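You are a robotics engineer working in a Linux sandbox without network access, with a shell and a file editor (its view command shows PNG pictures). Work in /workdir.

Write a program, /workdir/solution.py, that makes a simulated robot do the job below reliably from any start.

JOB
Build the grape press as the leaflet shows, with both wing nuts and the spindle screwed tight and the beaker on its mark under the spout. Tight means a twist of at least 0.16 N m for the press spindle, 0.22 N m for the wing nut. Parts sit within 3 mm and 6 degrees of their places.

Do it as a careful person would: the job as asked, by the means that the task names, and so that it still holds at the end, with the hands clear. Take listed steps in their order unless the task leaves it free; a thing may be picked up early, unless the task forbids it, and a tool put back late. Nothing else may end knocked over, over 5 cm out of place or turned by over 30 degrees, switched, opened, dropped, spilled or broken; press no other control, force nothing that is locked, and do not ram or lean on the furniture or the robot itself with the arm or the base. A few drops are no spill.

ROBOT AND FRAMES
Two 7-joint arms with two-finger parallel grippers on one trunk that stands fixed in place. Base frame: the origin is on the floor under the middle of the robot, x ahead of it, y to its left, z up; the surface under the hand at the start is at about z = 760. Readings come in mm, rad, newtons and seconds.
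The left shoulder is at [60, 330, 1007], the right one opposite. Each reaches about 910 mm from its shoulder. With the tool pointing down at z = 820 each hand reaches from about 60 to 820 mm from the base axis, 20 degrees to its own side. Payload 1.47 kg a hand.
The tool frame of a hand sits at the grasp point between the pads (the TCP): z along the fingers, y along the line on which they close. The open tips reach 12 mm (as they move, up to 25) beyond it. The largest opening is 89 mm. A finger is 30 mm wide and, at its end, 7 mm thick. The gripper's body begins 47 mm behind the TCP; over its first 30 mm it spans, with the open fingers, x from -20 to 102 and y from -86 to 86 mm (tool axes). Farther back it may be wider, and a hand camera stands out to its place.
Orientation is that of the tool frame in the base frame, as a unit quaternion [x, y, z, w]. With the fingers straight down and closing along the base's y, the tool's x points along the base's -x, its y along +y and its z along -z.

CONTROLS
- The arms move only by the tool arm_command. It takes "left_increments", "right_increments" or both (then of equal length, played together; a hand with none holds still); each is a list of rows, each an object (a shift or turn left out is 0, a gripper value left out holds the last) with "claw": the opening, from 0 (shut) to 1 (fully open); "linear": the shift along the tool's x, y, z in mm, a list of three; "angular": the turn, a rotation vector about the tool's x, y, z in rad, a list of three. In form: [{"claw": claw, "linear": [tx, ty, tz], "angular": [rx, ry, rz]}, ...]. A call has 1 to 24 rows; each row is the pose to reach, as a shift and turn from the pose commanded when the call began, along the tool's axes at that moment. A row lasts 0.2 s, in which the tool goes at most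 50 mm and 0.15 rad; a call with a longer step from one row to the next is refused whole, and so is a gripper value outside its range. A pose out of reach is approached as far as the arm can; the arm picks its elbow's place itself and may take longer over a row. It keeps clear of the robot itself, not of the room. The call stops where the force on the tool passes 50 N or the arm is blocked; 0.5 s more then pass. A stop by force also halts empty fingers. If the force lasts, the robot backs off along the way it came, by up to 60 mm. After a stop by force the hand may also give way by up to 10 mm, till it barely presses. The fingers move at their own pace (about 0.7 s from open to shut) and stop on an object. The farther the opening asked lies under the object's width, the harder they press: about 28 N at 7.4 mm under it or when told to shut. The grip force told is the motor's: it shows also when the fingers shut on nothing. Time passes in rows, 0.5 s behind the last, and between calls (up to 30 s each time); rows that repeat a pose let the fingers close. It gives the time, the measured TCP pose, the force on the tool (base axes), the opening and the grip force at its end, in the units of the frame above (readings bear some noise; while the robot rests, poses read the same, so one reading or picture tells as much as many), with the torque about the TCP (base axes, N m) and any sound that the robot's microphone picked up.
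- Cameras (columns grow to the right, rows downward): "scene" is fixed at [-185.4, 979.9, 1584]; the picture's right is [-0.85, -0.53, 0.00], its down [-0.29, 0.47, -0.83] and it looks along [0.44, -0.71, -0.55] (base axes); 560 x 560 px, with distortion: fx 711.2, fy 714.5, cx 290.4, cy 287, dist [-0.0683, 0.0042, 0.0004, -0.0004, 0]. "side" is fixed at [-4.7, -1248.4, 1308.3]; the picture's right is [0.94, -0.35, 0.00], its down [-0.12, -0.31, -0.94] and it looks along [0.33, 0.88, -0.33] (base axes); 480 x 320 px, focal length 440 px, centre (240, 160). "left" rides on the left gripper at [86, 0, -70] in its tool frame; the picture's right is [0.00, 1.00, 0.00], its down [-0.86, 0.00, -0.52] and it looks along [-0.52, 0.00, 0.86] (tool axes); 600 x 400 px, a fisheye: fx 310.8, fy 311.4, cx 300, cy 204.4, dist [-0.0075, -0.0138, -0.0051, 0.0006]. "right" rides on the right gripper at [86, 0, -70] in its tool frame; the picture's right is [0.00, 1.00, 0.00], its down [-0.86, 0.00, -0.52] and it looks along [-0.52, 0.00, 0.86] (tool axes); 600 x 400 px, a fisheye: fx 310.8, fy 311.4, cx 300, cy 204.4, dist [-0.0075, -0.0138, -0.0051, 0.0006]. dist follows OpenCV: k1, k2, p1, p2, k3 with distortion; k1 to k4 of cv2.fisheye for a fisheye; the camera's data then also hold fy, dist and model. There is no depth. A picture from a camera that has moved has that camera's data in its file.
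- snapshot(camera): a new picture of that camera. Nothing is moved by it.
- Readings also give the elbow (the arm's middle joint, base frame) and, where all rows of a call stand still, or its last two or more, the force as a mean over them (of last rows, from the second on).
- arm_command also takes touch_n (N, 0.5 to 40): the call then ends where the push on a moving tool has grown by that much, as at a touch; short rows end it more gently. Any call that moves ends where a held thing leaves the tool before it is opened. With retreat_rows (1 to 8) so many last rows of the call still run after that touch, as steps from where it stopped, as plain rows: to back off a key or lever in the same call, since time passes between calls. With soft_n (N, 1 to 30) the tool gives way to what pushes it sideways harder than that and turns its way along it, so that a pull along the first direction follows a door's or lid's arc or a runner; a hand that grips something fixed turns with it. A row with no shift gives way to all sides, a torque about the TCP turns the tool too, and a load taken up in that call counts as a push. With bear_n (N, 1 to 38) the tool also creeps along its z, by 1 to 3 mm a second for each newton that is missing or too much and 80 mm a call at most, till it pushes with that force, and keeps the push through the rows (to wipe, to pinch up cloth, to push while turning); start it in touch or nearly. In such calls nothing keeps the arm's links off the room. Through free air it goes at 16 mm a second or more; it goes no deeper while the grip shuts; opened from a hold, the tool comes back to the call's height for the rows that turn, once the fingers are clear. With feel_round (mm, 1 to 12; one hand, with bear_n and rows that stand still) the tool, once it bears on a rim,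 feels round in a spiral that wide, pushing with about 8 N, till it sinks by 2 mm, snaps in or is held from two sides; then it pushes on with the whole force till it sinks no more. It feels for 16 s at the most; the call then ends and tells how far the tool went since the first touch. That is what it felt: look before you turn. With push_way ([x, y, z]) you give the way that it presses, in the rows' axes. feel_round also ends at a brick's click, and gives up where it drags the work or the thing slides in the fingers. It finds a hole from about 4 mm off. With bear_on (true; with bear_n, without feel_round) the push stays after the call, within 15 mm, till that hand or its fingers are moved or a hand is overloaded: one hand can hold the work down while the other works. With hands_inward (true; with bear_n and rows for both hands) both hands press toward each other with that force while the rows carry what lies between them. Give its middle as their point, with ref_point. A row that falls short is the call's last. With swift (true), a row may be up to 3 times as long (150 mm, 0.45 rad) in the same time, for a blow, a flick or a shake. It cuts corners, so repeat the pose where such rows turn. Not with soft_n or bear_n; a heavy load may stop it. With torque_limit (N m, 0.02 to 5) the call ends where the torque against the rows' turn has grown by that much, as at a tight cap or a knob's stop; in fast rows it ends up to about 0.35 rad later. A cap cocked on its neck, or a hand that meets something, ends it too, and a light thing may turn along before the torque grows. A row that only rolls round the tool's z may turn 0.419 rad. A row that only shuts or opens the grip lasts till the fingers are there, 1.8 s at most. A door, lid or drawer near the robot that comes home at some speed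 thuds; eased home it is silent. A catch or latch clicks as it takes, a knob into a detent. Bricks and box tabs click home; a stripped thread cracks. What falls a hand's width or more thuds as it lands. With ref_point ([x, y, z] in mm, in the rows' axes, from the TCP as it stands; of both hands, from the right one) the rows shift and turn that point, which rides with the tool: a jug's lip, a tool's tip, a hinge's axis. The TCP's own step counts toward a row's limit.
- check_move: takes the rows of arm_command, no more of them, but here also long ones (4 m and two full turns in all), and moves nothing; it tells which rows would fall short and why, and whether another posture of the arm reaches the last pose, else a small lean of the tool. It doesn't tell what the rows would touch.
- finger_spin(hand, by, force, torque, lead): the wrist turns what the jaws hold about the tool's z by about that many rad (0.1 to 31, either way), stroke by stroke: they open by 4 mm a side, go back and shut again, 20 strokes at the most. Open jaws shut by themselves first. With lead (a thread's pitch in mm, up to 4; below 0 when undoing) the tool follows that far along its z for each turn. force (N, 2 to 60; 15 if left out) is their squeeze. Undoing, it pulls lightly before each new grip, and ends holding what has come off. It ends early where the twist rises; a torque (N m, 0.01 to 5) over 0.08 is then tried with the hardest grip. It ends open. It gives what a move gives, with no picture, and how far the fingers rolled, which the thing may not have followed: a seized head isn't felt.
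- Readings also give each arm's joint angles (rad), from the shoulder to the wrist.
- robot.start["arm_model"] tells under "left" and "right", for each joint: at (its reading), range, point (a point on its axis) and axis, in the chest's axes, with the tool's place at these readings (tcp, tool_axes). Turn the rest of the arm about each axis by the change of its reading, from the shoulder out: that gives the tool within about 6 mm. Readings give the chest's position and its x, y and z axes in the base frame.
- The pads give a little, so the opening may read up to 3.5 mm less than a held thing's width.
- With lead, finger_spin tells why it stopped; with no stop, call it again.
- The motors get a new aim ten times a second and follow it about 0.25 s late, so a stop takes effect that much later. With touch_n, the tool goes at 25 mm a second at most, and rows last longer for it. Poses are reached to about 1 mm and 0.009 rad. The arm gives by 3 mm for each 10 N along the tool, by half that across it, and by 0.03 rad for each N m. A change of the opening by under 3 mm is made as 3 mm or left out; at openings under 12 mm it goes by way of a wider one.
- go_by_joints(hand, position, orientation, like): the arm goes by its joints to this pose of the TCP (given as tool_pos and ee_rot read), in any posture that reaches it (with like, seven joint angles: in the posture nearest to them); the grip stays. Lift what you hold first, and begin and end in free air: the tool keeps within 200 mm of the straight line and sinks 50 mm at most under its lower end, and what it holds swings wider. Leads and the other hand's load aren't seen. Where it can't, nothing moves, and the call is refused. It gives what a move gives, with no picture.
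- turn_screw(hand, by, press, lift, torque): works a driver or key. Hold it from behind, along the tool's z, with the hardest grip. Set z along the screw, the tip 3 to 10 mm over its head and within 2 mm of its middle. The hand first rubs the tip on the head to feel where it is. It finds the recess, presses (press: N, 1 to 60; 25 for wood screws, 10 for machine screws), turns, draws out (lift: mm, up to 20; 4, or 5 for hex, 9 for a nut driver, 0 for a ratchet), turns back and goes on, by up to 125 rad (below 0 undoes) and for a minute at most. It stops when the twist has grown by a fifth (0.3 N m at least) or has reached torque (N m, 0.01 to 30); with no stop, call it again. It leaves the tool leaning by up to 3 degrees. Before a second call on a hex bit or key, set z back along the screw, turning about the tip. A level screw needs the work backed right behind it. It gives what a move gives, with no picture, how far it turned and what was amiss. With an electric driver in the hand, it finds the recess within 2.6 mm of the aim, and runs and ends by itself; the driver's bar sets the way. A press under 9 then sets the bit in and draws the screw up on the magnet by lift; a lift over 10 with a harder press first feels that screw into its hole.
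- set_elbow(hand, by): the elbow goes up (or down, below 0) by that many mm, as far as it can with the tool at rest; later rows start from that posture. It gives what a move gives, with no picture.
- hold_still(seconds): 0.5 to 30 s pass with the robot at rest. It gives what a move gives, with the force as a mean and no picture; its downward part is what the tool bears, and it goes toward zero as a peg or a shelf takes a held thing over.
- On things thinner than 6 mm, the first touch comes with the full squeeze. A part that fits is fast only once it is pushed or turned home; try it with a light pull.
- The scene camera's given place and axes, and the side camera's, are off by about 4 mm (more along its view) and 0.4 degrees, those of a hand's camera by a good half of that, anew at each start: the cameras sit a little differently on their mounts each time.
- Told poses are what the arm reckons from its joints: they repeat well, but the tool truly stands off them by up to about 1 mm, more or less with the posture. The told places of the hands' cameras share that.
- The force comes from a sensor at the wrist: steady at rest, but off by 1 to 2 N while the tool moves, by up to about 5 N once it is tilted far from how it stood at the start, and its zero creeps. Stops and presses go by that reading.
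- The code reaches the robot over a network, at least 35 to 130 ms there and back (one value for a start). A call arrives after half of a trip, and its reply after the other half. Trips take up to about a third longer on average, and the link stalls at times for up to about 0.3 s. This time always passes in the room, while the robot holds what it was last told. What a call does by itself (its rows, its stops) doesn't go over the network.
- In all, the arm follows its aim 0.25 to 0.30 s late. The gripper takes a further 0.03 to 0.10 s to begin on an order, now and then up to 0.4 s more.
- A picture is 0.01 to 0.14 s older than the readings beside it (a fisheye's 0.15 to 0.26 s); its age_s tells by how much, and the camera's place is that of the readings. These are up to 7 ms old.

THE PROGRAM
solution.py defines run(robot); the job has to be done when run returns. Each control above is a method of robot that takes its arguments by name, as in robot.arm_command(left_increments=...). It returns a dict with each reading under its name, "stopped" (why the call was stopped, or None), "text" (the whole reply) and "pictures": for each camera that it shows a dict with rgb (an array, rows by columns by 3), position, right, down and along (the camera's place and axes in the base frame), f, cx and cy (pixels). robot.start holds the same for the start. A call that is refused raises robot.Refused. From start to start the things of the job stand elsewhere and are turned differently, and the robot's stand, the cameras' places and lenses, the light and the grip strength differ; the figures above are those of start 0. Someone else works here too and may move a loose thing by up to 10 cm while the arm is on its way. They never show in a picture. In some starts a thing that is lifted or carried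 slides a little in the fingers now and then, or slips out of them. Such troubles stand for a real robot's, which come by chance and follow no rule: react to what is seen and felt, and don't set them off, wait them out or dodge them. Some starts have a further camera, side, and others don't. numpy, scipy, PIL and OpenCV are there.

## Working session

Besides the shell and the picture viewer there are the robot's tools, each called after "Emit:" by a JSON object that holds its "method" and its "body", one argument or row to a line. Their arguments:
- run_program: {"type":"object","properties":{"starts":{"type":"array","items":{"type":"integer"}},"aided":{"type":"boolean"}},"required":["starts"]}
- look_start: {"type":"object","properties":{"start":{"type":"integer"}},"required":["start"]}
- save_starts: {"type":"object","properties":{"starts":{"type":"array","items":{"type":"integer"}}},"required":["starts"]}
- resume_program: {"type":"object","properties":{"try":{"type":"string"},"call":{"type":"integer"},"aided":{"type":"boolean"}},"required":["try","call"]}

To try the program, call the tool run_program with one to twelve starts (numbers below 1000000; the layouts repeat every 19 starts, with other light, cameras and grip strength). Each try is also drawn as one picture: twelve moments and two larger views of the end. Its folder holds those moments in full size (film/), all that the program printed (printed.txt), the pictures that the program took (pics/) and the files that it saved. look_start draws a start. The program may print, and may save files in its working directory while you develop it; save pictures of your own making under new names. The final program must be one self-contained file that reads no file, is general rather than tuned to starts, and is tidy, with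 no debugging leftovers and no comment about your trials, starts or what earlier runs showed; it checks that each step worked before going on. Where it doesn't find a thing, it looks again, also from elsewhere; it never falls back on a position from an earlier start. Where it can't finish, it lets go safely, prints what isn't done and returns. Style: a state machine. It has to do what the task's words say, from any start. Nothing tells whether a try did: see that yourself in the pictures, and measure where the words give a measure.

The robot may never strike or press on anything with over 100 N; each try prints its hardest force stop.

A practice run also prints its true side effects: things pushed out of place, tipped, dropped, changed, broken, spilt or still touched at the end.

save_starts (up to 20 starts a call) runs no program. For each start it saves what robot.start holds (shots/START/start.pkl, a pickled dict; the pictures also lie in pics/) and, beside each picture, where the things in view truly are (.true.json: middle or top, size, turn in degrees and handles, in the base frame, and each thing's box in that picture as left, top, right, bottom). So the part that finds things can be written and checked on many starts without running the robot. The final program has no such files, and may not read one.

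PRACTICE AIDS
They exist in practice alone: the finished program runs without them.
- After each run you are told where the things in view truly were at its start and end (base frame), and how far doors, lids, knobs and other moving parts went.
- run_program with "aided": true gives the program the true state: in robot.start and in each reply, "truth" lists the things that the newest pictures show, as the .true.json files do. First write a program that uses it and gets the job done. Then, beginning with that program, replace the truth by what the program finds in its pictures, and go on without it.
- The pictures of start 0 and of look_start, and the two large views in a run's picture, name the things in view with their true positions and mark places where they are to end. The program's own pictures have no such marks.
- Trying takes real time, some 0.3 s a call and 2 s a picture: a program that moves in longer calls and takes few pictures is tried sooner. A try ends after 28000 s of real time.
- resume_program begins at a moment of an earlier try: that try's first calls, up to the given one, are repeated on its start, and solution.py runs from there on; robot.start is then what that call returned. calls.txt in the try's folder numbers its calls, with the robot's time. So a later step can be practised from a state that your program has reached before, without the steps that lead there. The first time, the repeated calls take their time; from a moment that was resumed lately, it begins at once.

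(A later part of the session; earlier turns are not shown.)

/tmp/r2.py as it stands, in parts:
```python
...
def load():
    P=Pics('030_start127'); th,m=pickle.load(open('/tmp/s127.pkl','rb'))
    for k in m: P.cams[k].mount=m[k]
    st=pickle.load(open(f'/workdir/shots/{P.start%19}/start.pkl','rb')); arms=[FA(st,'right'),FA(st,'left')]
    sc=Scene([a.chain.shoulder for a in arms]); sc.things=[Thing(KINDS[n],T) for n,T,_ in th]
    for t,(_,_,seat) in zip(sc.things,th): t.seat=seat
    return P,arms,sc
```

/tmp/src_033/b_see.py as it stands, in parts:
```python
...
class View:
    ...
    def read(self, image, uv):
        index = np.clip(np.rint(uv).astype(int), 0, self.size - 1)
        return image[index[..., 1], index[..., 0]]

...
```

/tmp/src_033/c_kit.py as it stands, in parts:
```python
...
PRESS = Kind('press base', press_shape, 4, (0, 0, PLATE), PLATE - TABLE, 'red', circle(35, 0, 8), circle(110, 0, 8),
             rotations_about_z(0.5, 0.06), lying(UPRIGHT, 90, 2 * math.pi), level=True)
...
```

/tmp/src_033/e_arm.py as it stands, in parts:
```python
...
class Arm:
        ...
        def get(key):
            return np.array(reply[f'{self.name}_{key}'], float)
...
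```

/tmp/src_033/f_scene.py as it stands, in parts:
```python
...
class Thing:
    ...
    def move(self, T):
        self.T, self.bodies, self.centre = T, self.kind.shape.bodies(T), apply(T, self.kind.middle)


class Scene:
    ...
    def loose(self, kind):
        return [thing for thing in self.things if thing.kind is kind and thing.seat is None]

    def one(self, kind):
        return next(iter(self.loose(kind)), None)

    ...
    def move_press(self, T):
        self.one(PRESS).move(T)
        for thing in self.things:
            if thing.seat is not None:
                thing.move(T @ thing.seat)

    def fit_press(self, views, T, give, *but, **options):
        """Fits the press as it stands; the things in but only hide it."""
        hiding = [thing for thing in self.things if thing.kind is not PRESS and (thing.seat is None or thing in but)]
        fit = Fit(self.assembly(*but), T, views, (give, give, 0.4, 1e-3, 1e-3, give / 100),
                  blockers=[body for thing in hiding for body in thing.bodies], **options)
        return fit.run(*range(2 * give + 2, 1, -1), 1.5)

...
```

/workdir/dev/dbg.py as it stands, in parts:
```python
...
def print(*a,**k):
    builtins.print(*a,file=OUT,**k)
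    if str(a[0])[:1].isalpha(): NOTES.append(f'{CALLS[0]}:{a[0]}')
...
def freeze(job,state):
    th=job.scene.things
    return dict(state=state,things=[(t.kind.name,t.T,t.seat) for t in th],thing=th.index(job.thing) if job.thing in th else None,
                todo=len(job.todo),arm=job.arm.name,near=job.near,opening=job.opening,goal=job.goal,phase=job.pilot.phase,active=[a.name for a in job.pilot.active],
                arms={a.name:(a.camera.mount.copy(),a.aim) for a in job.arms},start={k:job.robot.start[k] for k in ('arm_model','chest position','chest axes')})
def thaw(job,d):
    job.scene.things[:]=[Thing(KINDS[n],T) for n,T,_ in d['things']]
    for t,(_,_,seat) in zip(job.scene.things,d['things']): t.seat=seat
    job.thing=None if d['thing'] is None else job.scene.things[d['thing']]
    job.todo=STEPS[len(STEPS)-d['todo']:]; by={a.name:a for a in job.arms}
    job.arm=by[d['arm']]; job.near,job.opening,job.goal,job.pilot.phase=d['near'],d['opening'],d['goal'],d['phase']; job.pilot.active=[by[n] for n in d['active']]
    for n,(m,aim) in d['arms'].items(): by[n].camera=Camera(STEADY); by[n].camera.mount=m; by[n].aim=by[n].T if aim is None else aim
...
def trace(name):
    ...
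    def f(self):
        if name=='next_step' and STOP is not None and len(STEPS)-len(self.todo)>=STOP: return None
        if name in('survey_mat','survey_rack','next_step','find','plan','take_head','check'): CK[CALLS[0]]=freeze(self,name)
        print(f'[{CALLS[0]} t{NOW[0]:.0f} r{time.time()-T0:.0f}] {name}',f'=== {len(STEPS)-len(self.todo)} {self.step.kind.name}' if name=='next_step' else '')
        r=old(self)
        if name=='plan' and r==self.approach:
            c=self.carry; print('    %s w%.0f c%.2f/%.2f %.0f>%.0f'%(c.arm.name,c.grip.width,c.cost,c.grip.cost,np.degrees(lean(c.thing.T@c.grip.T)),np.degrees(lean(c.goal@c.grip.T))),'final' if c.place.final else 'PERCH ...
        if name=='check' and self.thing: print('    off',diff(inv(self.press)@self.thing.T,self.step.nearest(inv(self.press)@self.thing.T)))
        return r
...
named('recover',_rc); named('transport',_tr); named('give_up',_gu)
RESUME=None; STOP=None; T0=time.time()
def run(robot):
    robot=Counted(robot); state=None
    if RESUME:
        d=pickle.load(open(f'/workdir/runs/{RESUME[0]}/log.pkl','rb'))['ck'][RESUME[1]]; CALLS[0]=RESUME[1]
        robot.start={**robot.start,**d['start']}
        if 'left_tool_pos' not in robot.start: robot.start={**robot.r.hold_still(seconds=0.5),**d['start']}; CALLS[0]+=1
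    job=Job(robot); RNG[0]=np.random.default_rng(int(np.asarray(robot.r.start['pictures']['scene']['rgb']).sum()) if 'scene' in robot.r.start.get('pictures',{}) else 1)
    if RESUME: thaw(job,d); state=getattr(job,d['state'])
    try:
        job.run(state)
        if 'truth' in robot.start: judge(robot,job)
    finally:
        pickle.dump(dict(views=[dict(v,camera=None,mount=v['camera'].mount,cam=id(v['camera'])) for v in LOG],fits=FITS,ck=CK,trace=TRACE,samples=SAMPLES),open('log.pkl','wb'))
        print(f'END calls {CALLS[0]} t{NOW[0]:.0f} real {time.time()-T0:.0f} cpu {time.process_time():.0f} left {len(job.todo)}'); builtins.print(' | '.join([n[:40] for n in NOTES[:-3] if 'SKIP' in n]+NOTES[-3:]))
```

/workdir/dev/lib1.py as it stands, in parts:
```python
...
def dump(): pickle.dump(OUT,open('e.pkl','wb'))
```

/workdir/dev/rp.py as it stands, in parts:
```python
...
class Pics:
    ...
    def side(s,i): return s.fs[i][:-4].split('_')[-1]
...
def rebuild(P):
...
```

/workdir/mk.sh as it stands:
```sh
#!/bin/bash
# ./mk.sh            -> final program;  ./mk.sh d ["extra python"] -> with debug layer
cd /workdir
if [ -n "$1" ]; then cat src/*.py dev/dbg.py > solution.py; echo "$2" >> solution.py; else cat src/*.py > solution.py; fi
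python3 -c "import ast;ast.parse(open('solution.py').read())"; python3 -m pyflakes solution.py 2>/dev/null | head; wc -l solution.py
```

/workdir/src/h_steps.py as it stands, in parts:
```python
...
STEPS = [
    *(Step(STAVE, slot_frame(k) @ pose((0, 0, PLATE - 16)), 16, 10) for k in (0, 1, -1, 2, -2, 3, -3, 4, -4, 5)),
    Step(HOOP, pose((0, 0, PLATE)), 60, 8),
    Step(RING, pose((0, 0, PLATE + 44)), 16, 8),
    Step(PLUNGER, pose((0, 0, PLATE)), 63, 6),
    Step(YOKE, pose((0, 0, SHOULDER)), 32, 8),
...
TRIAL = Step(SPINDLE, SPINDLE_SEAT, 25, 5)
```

```bash
cd /workdir; python3 - <<'E'
import re
p='dev/dbg.py'; s=open(p).read()
s=s.replace("todo=len(job.todo),","todo=[STEPS.index(x) if x in STEPS else -1 for x in job.todo],")
s=s.replace("job.todo=STEPS[len(STEPS)-d['todo']:];","job.todo=[(STEPS+[TRIAL])[i] for i in d['todo']] if isinstance(d['todo'],list) else STEPS[len(STEPS)-d['todo']:];")
s=s.replace("if name=='next_step' and STOP is not None and len(STEPS)-len(self.todo)>=STOP: return None","if name=='next_step' and STOP is not None and self.step is not TRIAL and STEPS.index(self.step)>=STOP: return None")
s=s.replace("if RESUME: thaw(job,d); state=getattr(job,d['state'])","if RESUME: thaw(job,d); state=getattr(job,d['state'])\n    if RESUME and WITH_TRIAL: job.todo.insert(0,TRIAL); state=job.next_step")
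s=s.replace("RESUME=None; STOP=None;","RESUME=None; STOP=None; WITH_TRIAL=False;")
open(p,'w').write(s)
E
cat > /tmp/ck139b.py <<'E'
exec(open('/workdir/dev/rp.py').read())
P=Pics('033_start139'); arms,sc=rebuild(P); pr=sc.one(PRESS).T
for step in STEPS[:14]:
    th=min(sc.loose(step.kind),key=lambda t:math.dist(t.centre,pr[:3,3])); th.seat=step.seat
    th.move(pr@th.seat)
v=[P(78,40)]; print(P.side(78))
f=sc.fit_press(v,pr,2,th); sc.move_press(f.T); print(f.match)
st=pickle.load(open(f'/workdir/shots/{139%19}/start.pkl','rb'))
d=dict(state='next_step',things=[(t.kind.name,t.T,t.seat) for t in sc.things],thing=None,todo=4,arm=P.side(78),near=th.centre,opening=40,goal=None,phase=1.0,active=[P.side(78)],
       arms={k:(c.mount,None) for k,c in P.cams.items()},start={k:st[k] for k in ('arm_model','chest position','chest axes')})
o=pickle.load(open('/workdir/runs/033_start139/log.pkl','rb')); o['ck'][468]=d
pickle.dump(o,open('/workdir/runs/033_start139/log.pkl','wb'))
E
cat dev/pl.py | head -20; ./mk.sh d; OPENBLAS_NUM_THREADS=1 timeout -s INT 500 python3 /tmp/ck139b.py; ./mk.sh d "RESUME=('033_start139',468); STOP=14; WITH_TRIAL=True; SETBACKS=5"
```

```text
exec(open('/workdir/dev/t.py').read())
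class FA:
    def __init__(s,st,name):
        s.name=name; chest=pose(st['chest position'],np.array(st['chest axes']).T); s.chain=Chain(st['arm_model'][name],chest)
KINDS={k.name:k for k in (PRESS,LEAFLET,RACK,MAT,STAVE,YOKE,PLUNGER,SPINDLE,RING,HOOP,BEAKER,NUT)}
def scene(s):
    st=pickle.load(open(f'/workdir/shots/{s%19}/start.pkl','rb')); arms=[FA(st,'right'),FA(st,'left')]
    sc=Scene([a.chain.shoulder for a in arms]); sc.things=[Thing(KINDS[n],T) for n,T in pickle.load(open(f'/tmp/scene{s}.pkl','rb'))]
    return arms,sc,sc.one(PRESS).T
def upto(sc,P,kind):
    for step in STEPS:
        if step.kind is kind: return step
        th=sc.one(step.kind)
        if th: th.move(P@step.seat); th.seat=step.seat
def why(arms,sc,th,place,n=25):
    pl=Planner(arms,sc,th); seen={}
    for base,pinch,k,goal in pl.options(place):
        key=(PINCHES[th.kind].index(pinch),k); r=seen.setdefault(key,dict(low=round(np.degrees(lean(th.T@pinch.T@Pinch.TURNS[k]))),high=round(np.degrees(lean(goal@pinch.T@Pinch.TURNS[k]))),best=-99,pick=0,own=0,goal=0,ikp=set(),ikg=set(),ways=0,post=0))
        for g in pinch.grips(k):
            gap=g.width+SLACK; c=pl.clearance(pl.room,th.T@g.T,gap); r['best']=round(max(r['best'],c),1)
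2636 solution.py
right
0.6048435018292962
2636 solution.py
```

Emit:
{"method": "resume_program", "body": {
  "try": "033_start139",
  "call": 468,
  "aided": true
}}

```text
start 139: the program ran to its end; ended at 1039 s after 146 calls; force stops 0; side effects: none; picture: runs/035_start139/film.png
truly, at the start (base frame, mm): grape press base middle [485.0, -52.0, 862.0], turned -91.0 degrees; oak stave middle [378.0, 324.0, 808.0], turned -90.0 degrees; oak stave middle [378.0, 272.0, 808.0], turned -90.0 degrees; oak stave middle [378.0, 220.0, 808.0], turned -90.0 degrees; oak stave middle [378.0, 168.0, 808.0], turned -90.0 degrees; oak stave middle [378.0, 116.0, 808.0], turned -90.0 degrees; oak stave middle [433.0, 324.0, 808.0], turned -90.0 degrees; oak stave middle [433.0, 272.0, 808.0], turned -90.0 degrees; oak stave middle [433.0, 220.0, 808.0], turned -90.0 degrees; oak stave middle [433.0, 168.0, 808.0], turned -90.0 degrees; oak stave middle [433.0, 116.0, 808.0], turned -90.0 degrees; pressing plunger middle [622.0, 332.0, 808.0], turned 174.0 degrees; press yoke middle [493.0, 220.0, 779.0], turned -90.0 degrees; lower hoop middle [425.0, -322.0, 778.0], turned -90.0 degrees; top ring middle [581.0, -322.0, 779.0], turned -90.0 degrees; juice beaker middle [588.0, -461.0, 790.0], turned -90.0 degrees
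truly, at the end (base frame, mm): grape press base middle [485.0, -52.0, 862.0], turned -91.0 degrees; oak stave middle [459.0, -52.0, 856.0], turned 89.0 degrees; oak stave middle [471.0, -19.0, 856.0], turned -127.0 degrees; oak stave middle [498.0, 1.0, 856.0], turned 17.0 degrees; oak stave middle [533.0, 1.0, 856.0], turned -19.0 degrees; oak stave middle [561.0, -20.0, 856.0], turned -55.0 degrees; oak stave middle [469.0, -84.0, 856.0], turned 126.0 degrees; oak stave middle [497.0, -105.0, 856.0], turned 161.0 degrees; oak stave middle [532.0, -105.0, 856.0], turned 17.0 degrees; oak stave middle [560.0, -85.0, 856.0], turned 53.0 degrees; oak stave middle [571.0, -53.0, 856.0], turned -91.0 degrees; pressing plunger middle [516.0, -52.0, 872.0], turned 170.0 degrees; press yoke middle [514.0, -51.0, 941.0], turned 89.0 degrees; lower hoop middle [515.0, -52.0, 842.0], turned 179.0 degrees; top ring middle [515.0, -50.0, 888.0], turned 178.0 degrees; juice beaker middle [588.0, -461.0, 790.0], turned -90.0 degrees
614:TRUE staves(10) 1.2; beaker 199.2,-407.2,0.0; hoop -0.1,0.3,0.0 -90d; plunger 0.9,0.3,0.0; ring -0.1,2.3,0.5 89d; yoke -1.1,1.2,0.0 | 614:END calls 614 t1039 real 605 cpu 33 left 4
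```

```bash
cd /workdir; cut -c1-200 runs/035_start139/log.txt; python3 - <<'E'
import pickle
d=pickle.load(open('/workdir/runs/035_start139/log.pkl','rb'))
for i,v in enumerate(d['views']):
    for t in v['truth'] or []:
        if 'yoke' in t['name'] or 'spindle' in t['name']: print(i,v['call'],t['name'],t['centre'],t.get('yaw'),t.get('tilt'))
E
```

```text
    ! 468 ['taken']
    ! 468 ['taken']
[468 t769 r395] next_step === 13 spindle
[468 t769 r395] plan 
    left w52 c1.12/0.11 2>60 final [653. 118. 793.]
[468 t769 r404] approach 
    rec spindle v[0] m0.40 e3 d[ 0.1 -3.3 -0.   0.   0.  -0. ]
[475 t790 r413] grasp 
    feel free [ 0.3 -0.4 -0. ] F[-0.1 -0.4  0. ]
    shut 51.2 F[ 0.1 -0.5  0. ]
[480 t799 r417] transport 
[484 t815 r429] align 
    hand spindle v1 m0.69 d[ 0.2  0.5 -0.3 -2.9  0.7  3.4]
    press press base v[1] m0.54 e157 d[ 1.9  0.9 -0.1  0.   0.   0.1]
[486 t816 r430] seat 
    feel touch [-0.4 -0.1 26.4] F[-0.3  2.3  2.2]
    feel touch [-0.1  0.  26.4] F[-0.7  2.6  2.8]
    feel touch [-0.5  0.5 26.7] F[0.5 2.4 2.4]
    feel touch [ 0.1 -0.3 26.7] F[0.8 2.9 3.1]
    feel touch [ 0.2 -0.4 26.6] F[-0.5  2.3  2.5]
    feel touch [ 0.1  0.1 26.6] F[0.1 2.3 2.8]
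    feel touch [-0.4 -0.2 26.8] F[-0.3  2.6  2.2]
    feel touch [ 0.   0.1 26.8] F[-0.2  2.6  2.6]
    feel free [0.  0.1 0.3] F[0.5 1.7 1.4]
[509 t841 r448] try_thread 
    feel free [-0.3 -0.1  0.9] F[1.5 1.5 2.1]
    feel free [0.1 0.1 0.2] F[-0.4  0.1 -0.6]
[518 t869 r467] turn_over 
[518 t869 r467] next_step === 12 yoke
[518 t869 r467] plan 
    right w18 c4.46/0.15 90>90 final [516. -51. 941.]
[518 t869 r471] approach 
    rec yoke v[2] m0.84 e72 d[-0.2  3.3  0.3 -0.   0.   0. ]
[526 t883 r477] grasp 
    feel free [-0.4 -0.5 -0.1] F[0.5 0.1 0.3]
    shut 18.1 F[ 0.4 -0.4  2.7]
[531 t893 r481] transport 
[533 t904 r489] align 
    hand yoke v3 m0.75 d[ 8.7  0.4 -0.5 -0.5  6.3  0.2]
    press press base v[3] m0.57 e387 d[-2.7  1.3  0.5 -0.   0.   0. ]
[535 t905 r491] seat 
    feel touch [-0.5  0.  34.1] F[ 0.8 -0.5 -1.3]
    feel touch [ 0.   0.  33.8] F[ 0.4  0.  -1.6]
    feel touch [ 0.2 -1.1 13.8] F[ 0.6 -1.  -2.8]
    feel touch [-0.1  0.2  2.5] F[ 1.  -1.1  0.5]
[545 t920 r505] release 
[547 t922 r506] check 
    press press base v[4] m0.64 e650 d[-1.2 -1.3  0.5 -0.   0.1  0.2]
    rec yoke v[4] m0.81 e49 d[ 0.   1.5  0.2 -0.5  0.1 -0.3]
    press press base v[5, 6, 7] m0.60 e1888 d[ 2.1 -2.8 -1.6 -0.2 -0.1 -0.3]
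    rec yoke v[5, 6, 7] m0.78 e941 d[-0.8 -2.1 -3.6 -0.5  1.1 -0.4]
    off [ 0.3 -0.8 -1.6  0.5  1.2 -0.2]
[561 t940 r518] seated 
[561 t940 r518] next_step === 13 spindle
[561 t940 r518] plan 
    left w52 c0.85/0.07 3>60 final [653. 119. 793.]
[561 t940 r526] approach 
    rec spindle v[8] m0.49 e19 d[ 0.4 -0.3 -0.   0.   0.   0. ]
[568 t961 r535] grasp 
    feel free [ 0.2  0.5 -0.5] F[-0.3  0.   0.1]
    shut 51.7 F[-0.2  0.2  0.4]
[573 t970 r539] transport 
[577 t985 r551] align 
    hand spindle v9 m0.66 d[ 0.   0.2  0.3 -0.2  0.5 -0. ]
    press press base v[9] m0.49 e100 d[ 1.4  0.2 -0.2 -0.  -0.  -0.2]
[579 t986 r553] seat 
    feel touch [ 0.6 -0.  26.8] F[1.1 2.1 0.8]
    feel touch [-0.6  0.5 26.4] F[0.3 2.  0.9]
    feel touch [ 0.1 -0.2 26.9] F[0.7 2.  0.8]
    feel touch [ 0.   0.1 26.9] F[0.9 1.8 1.1]
    feel touch [-0.  -0.2 27. ] F[-0.5  1.8  1. ]
    feel touch [ 0.1  0.1 27. ] F[-0.6  1.9  1.4]
    feel touch [ 0.2 -0.2 27.1] F[0.  1.9 0.5]
    feel touch [ 0.   0.1 27.1] F[0.5 1.9 1.2]
    feel free [-0.3 -0.5  2.8] F[1.2 1.9 3.6]
[603 t1012 r579] try_thread 
    feel touch [-0.2 -0.7  8.5] F[ 0.4  1.4 -0.6]
    feel free [-0.1 -0.2  0.5] F[ 0.3  0.1 -0.1]
TRUE staves(10) 1.2; beaker 199.2,-407.2,0.0; hoop -0.1,0.3,0.0 -90d; plunger 0.9,0.3,0.0; ring -0.1,2.3,0.5 89d; yoke -1.1,1.2,0.0
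END calls 614 t1039 real 605 cpu 33 left 4
0 475 press yoke [515.0, -52.0, 941.0] 89.0 180
1 486 press yoke [515.0, -52.0, 941.0] 89.0 180
2 526 press yoke [514.0, -51.0, 941.0] 89.0 180
3 535 press yoke [511.0, -56.0, 1045.0] 95.0 0
4 549 press yoke [515.0, -51.0, 941.0] 89.0 0
5 555 press yoke [515.0, -51.0, 941.0] 89.0 0
6 558 press yoke [515.0, -51.0, 941.0] 89.0 0
7 561 press yoke [515.0, -51.0, 941.0] 89.0 0
8 568 press yoke [515.0, -51.0, 941.0] 89.0 0
9 579 press yoke [515.0, -51.0, 941.0] 89.0 0
```

View /workdir/runs/035_start139/film.png

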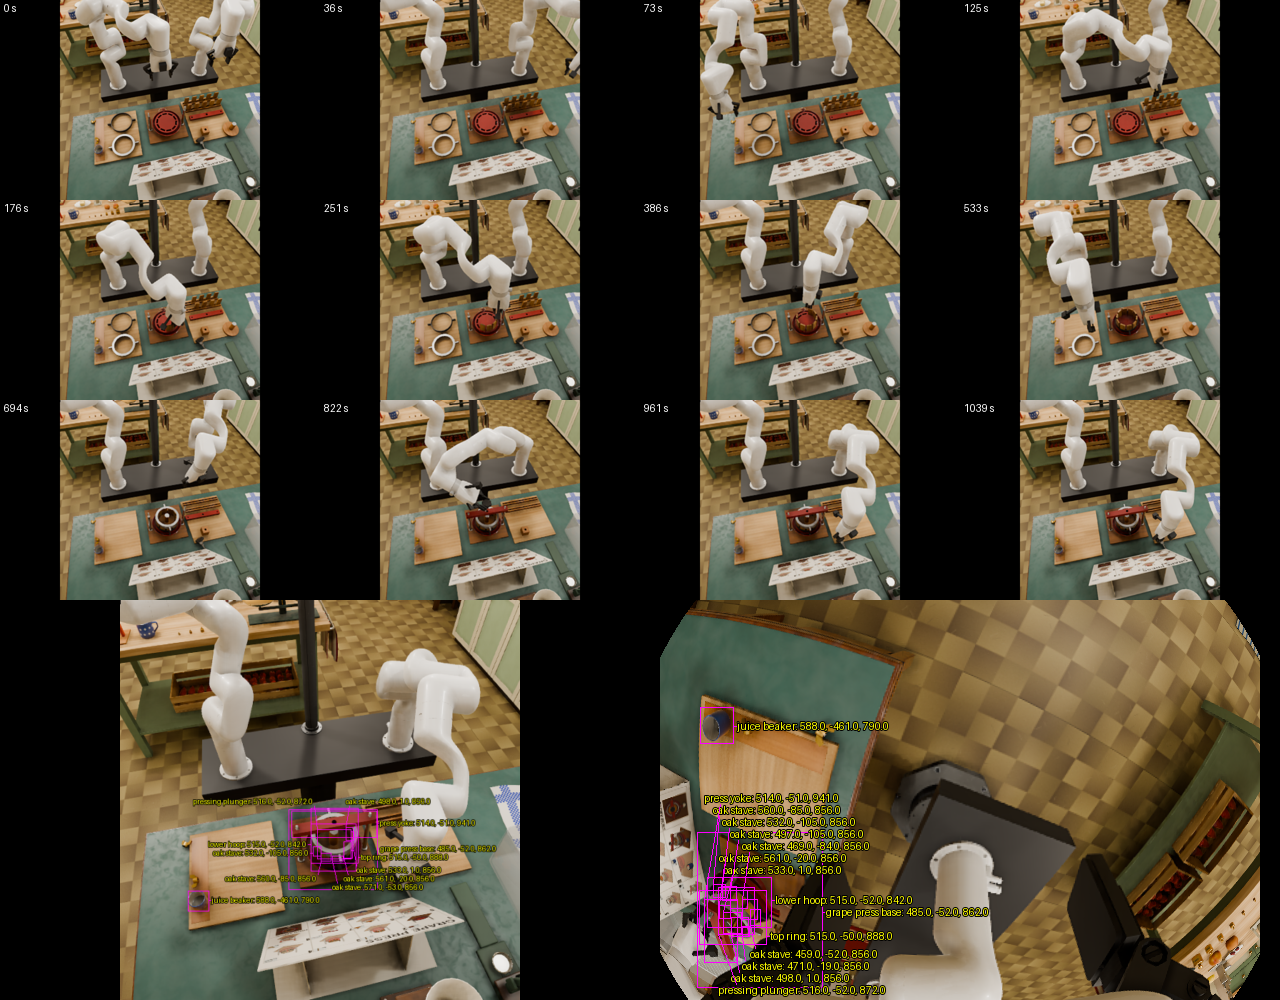

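```bash
cd /workdir; ./mk.sh; python3 /tmp/lint.py; awk 'length>120' src/*.py; rm -rf /tmp/src_036; cp -r src /tmp/src_036; grep -n "open(\|pickle\|truth" solution.py
```

```text
2448 solution.py
undefined []
unused []
unread attrs []
```

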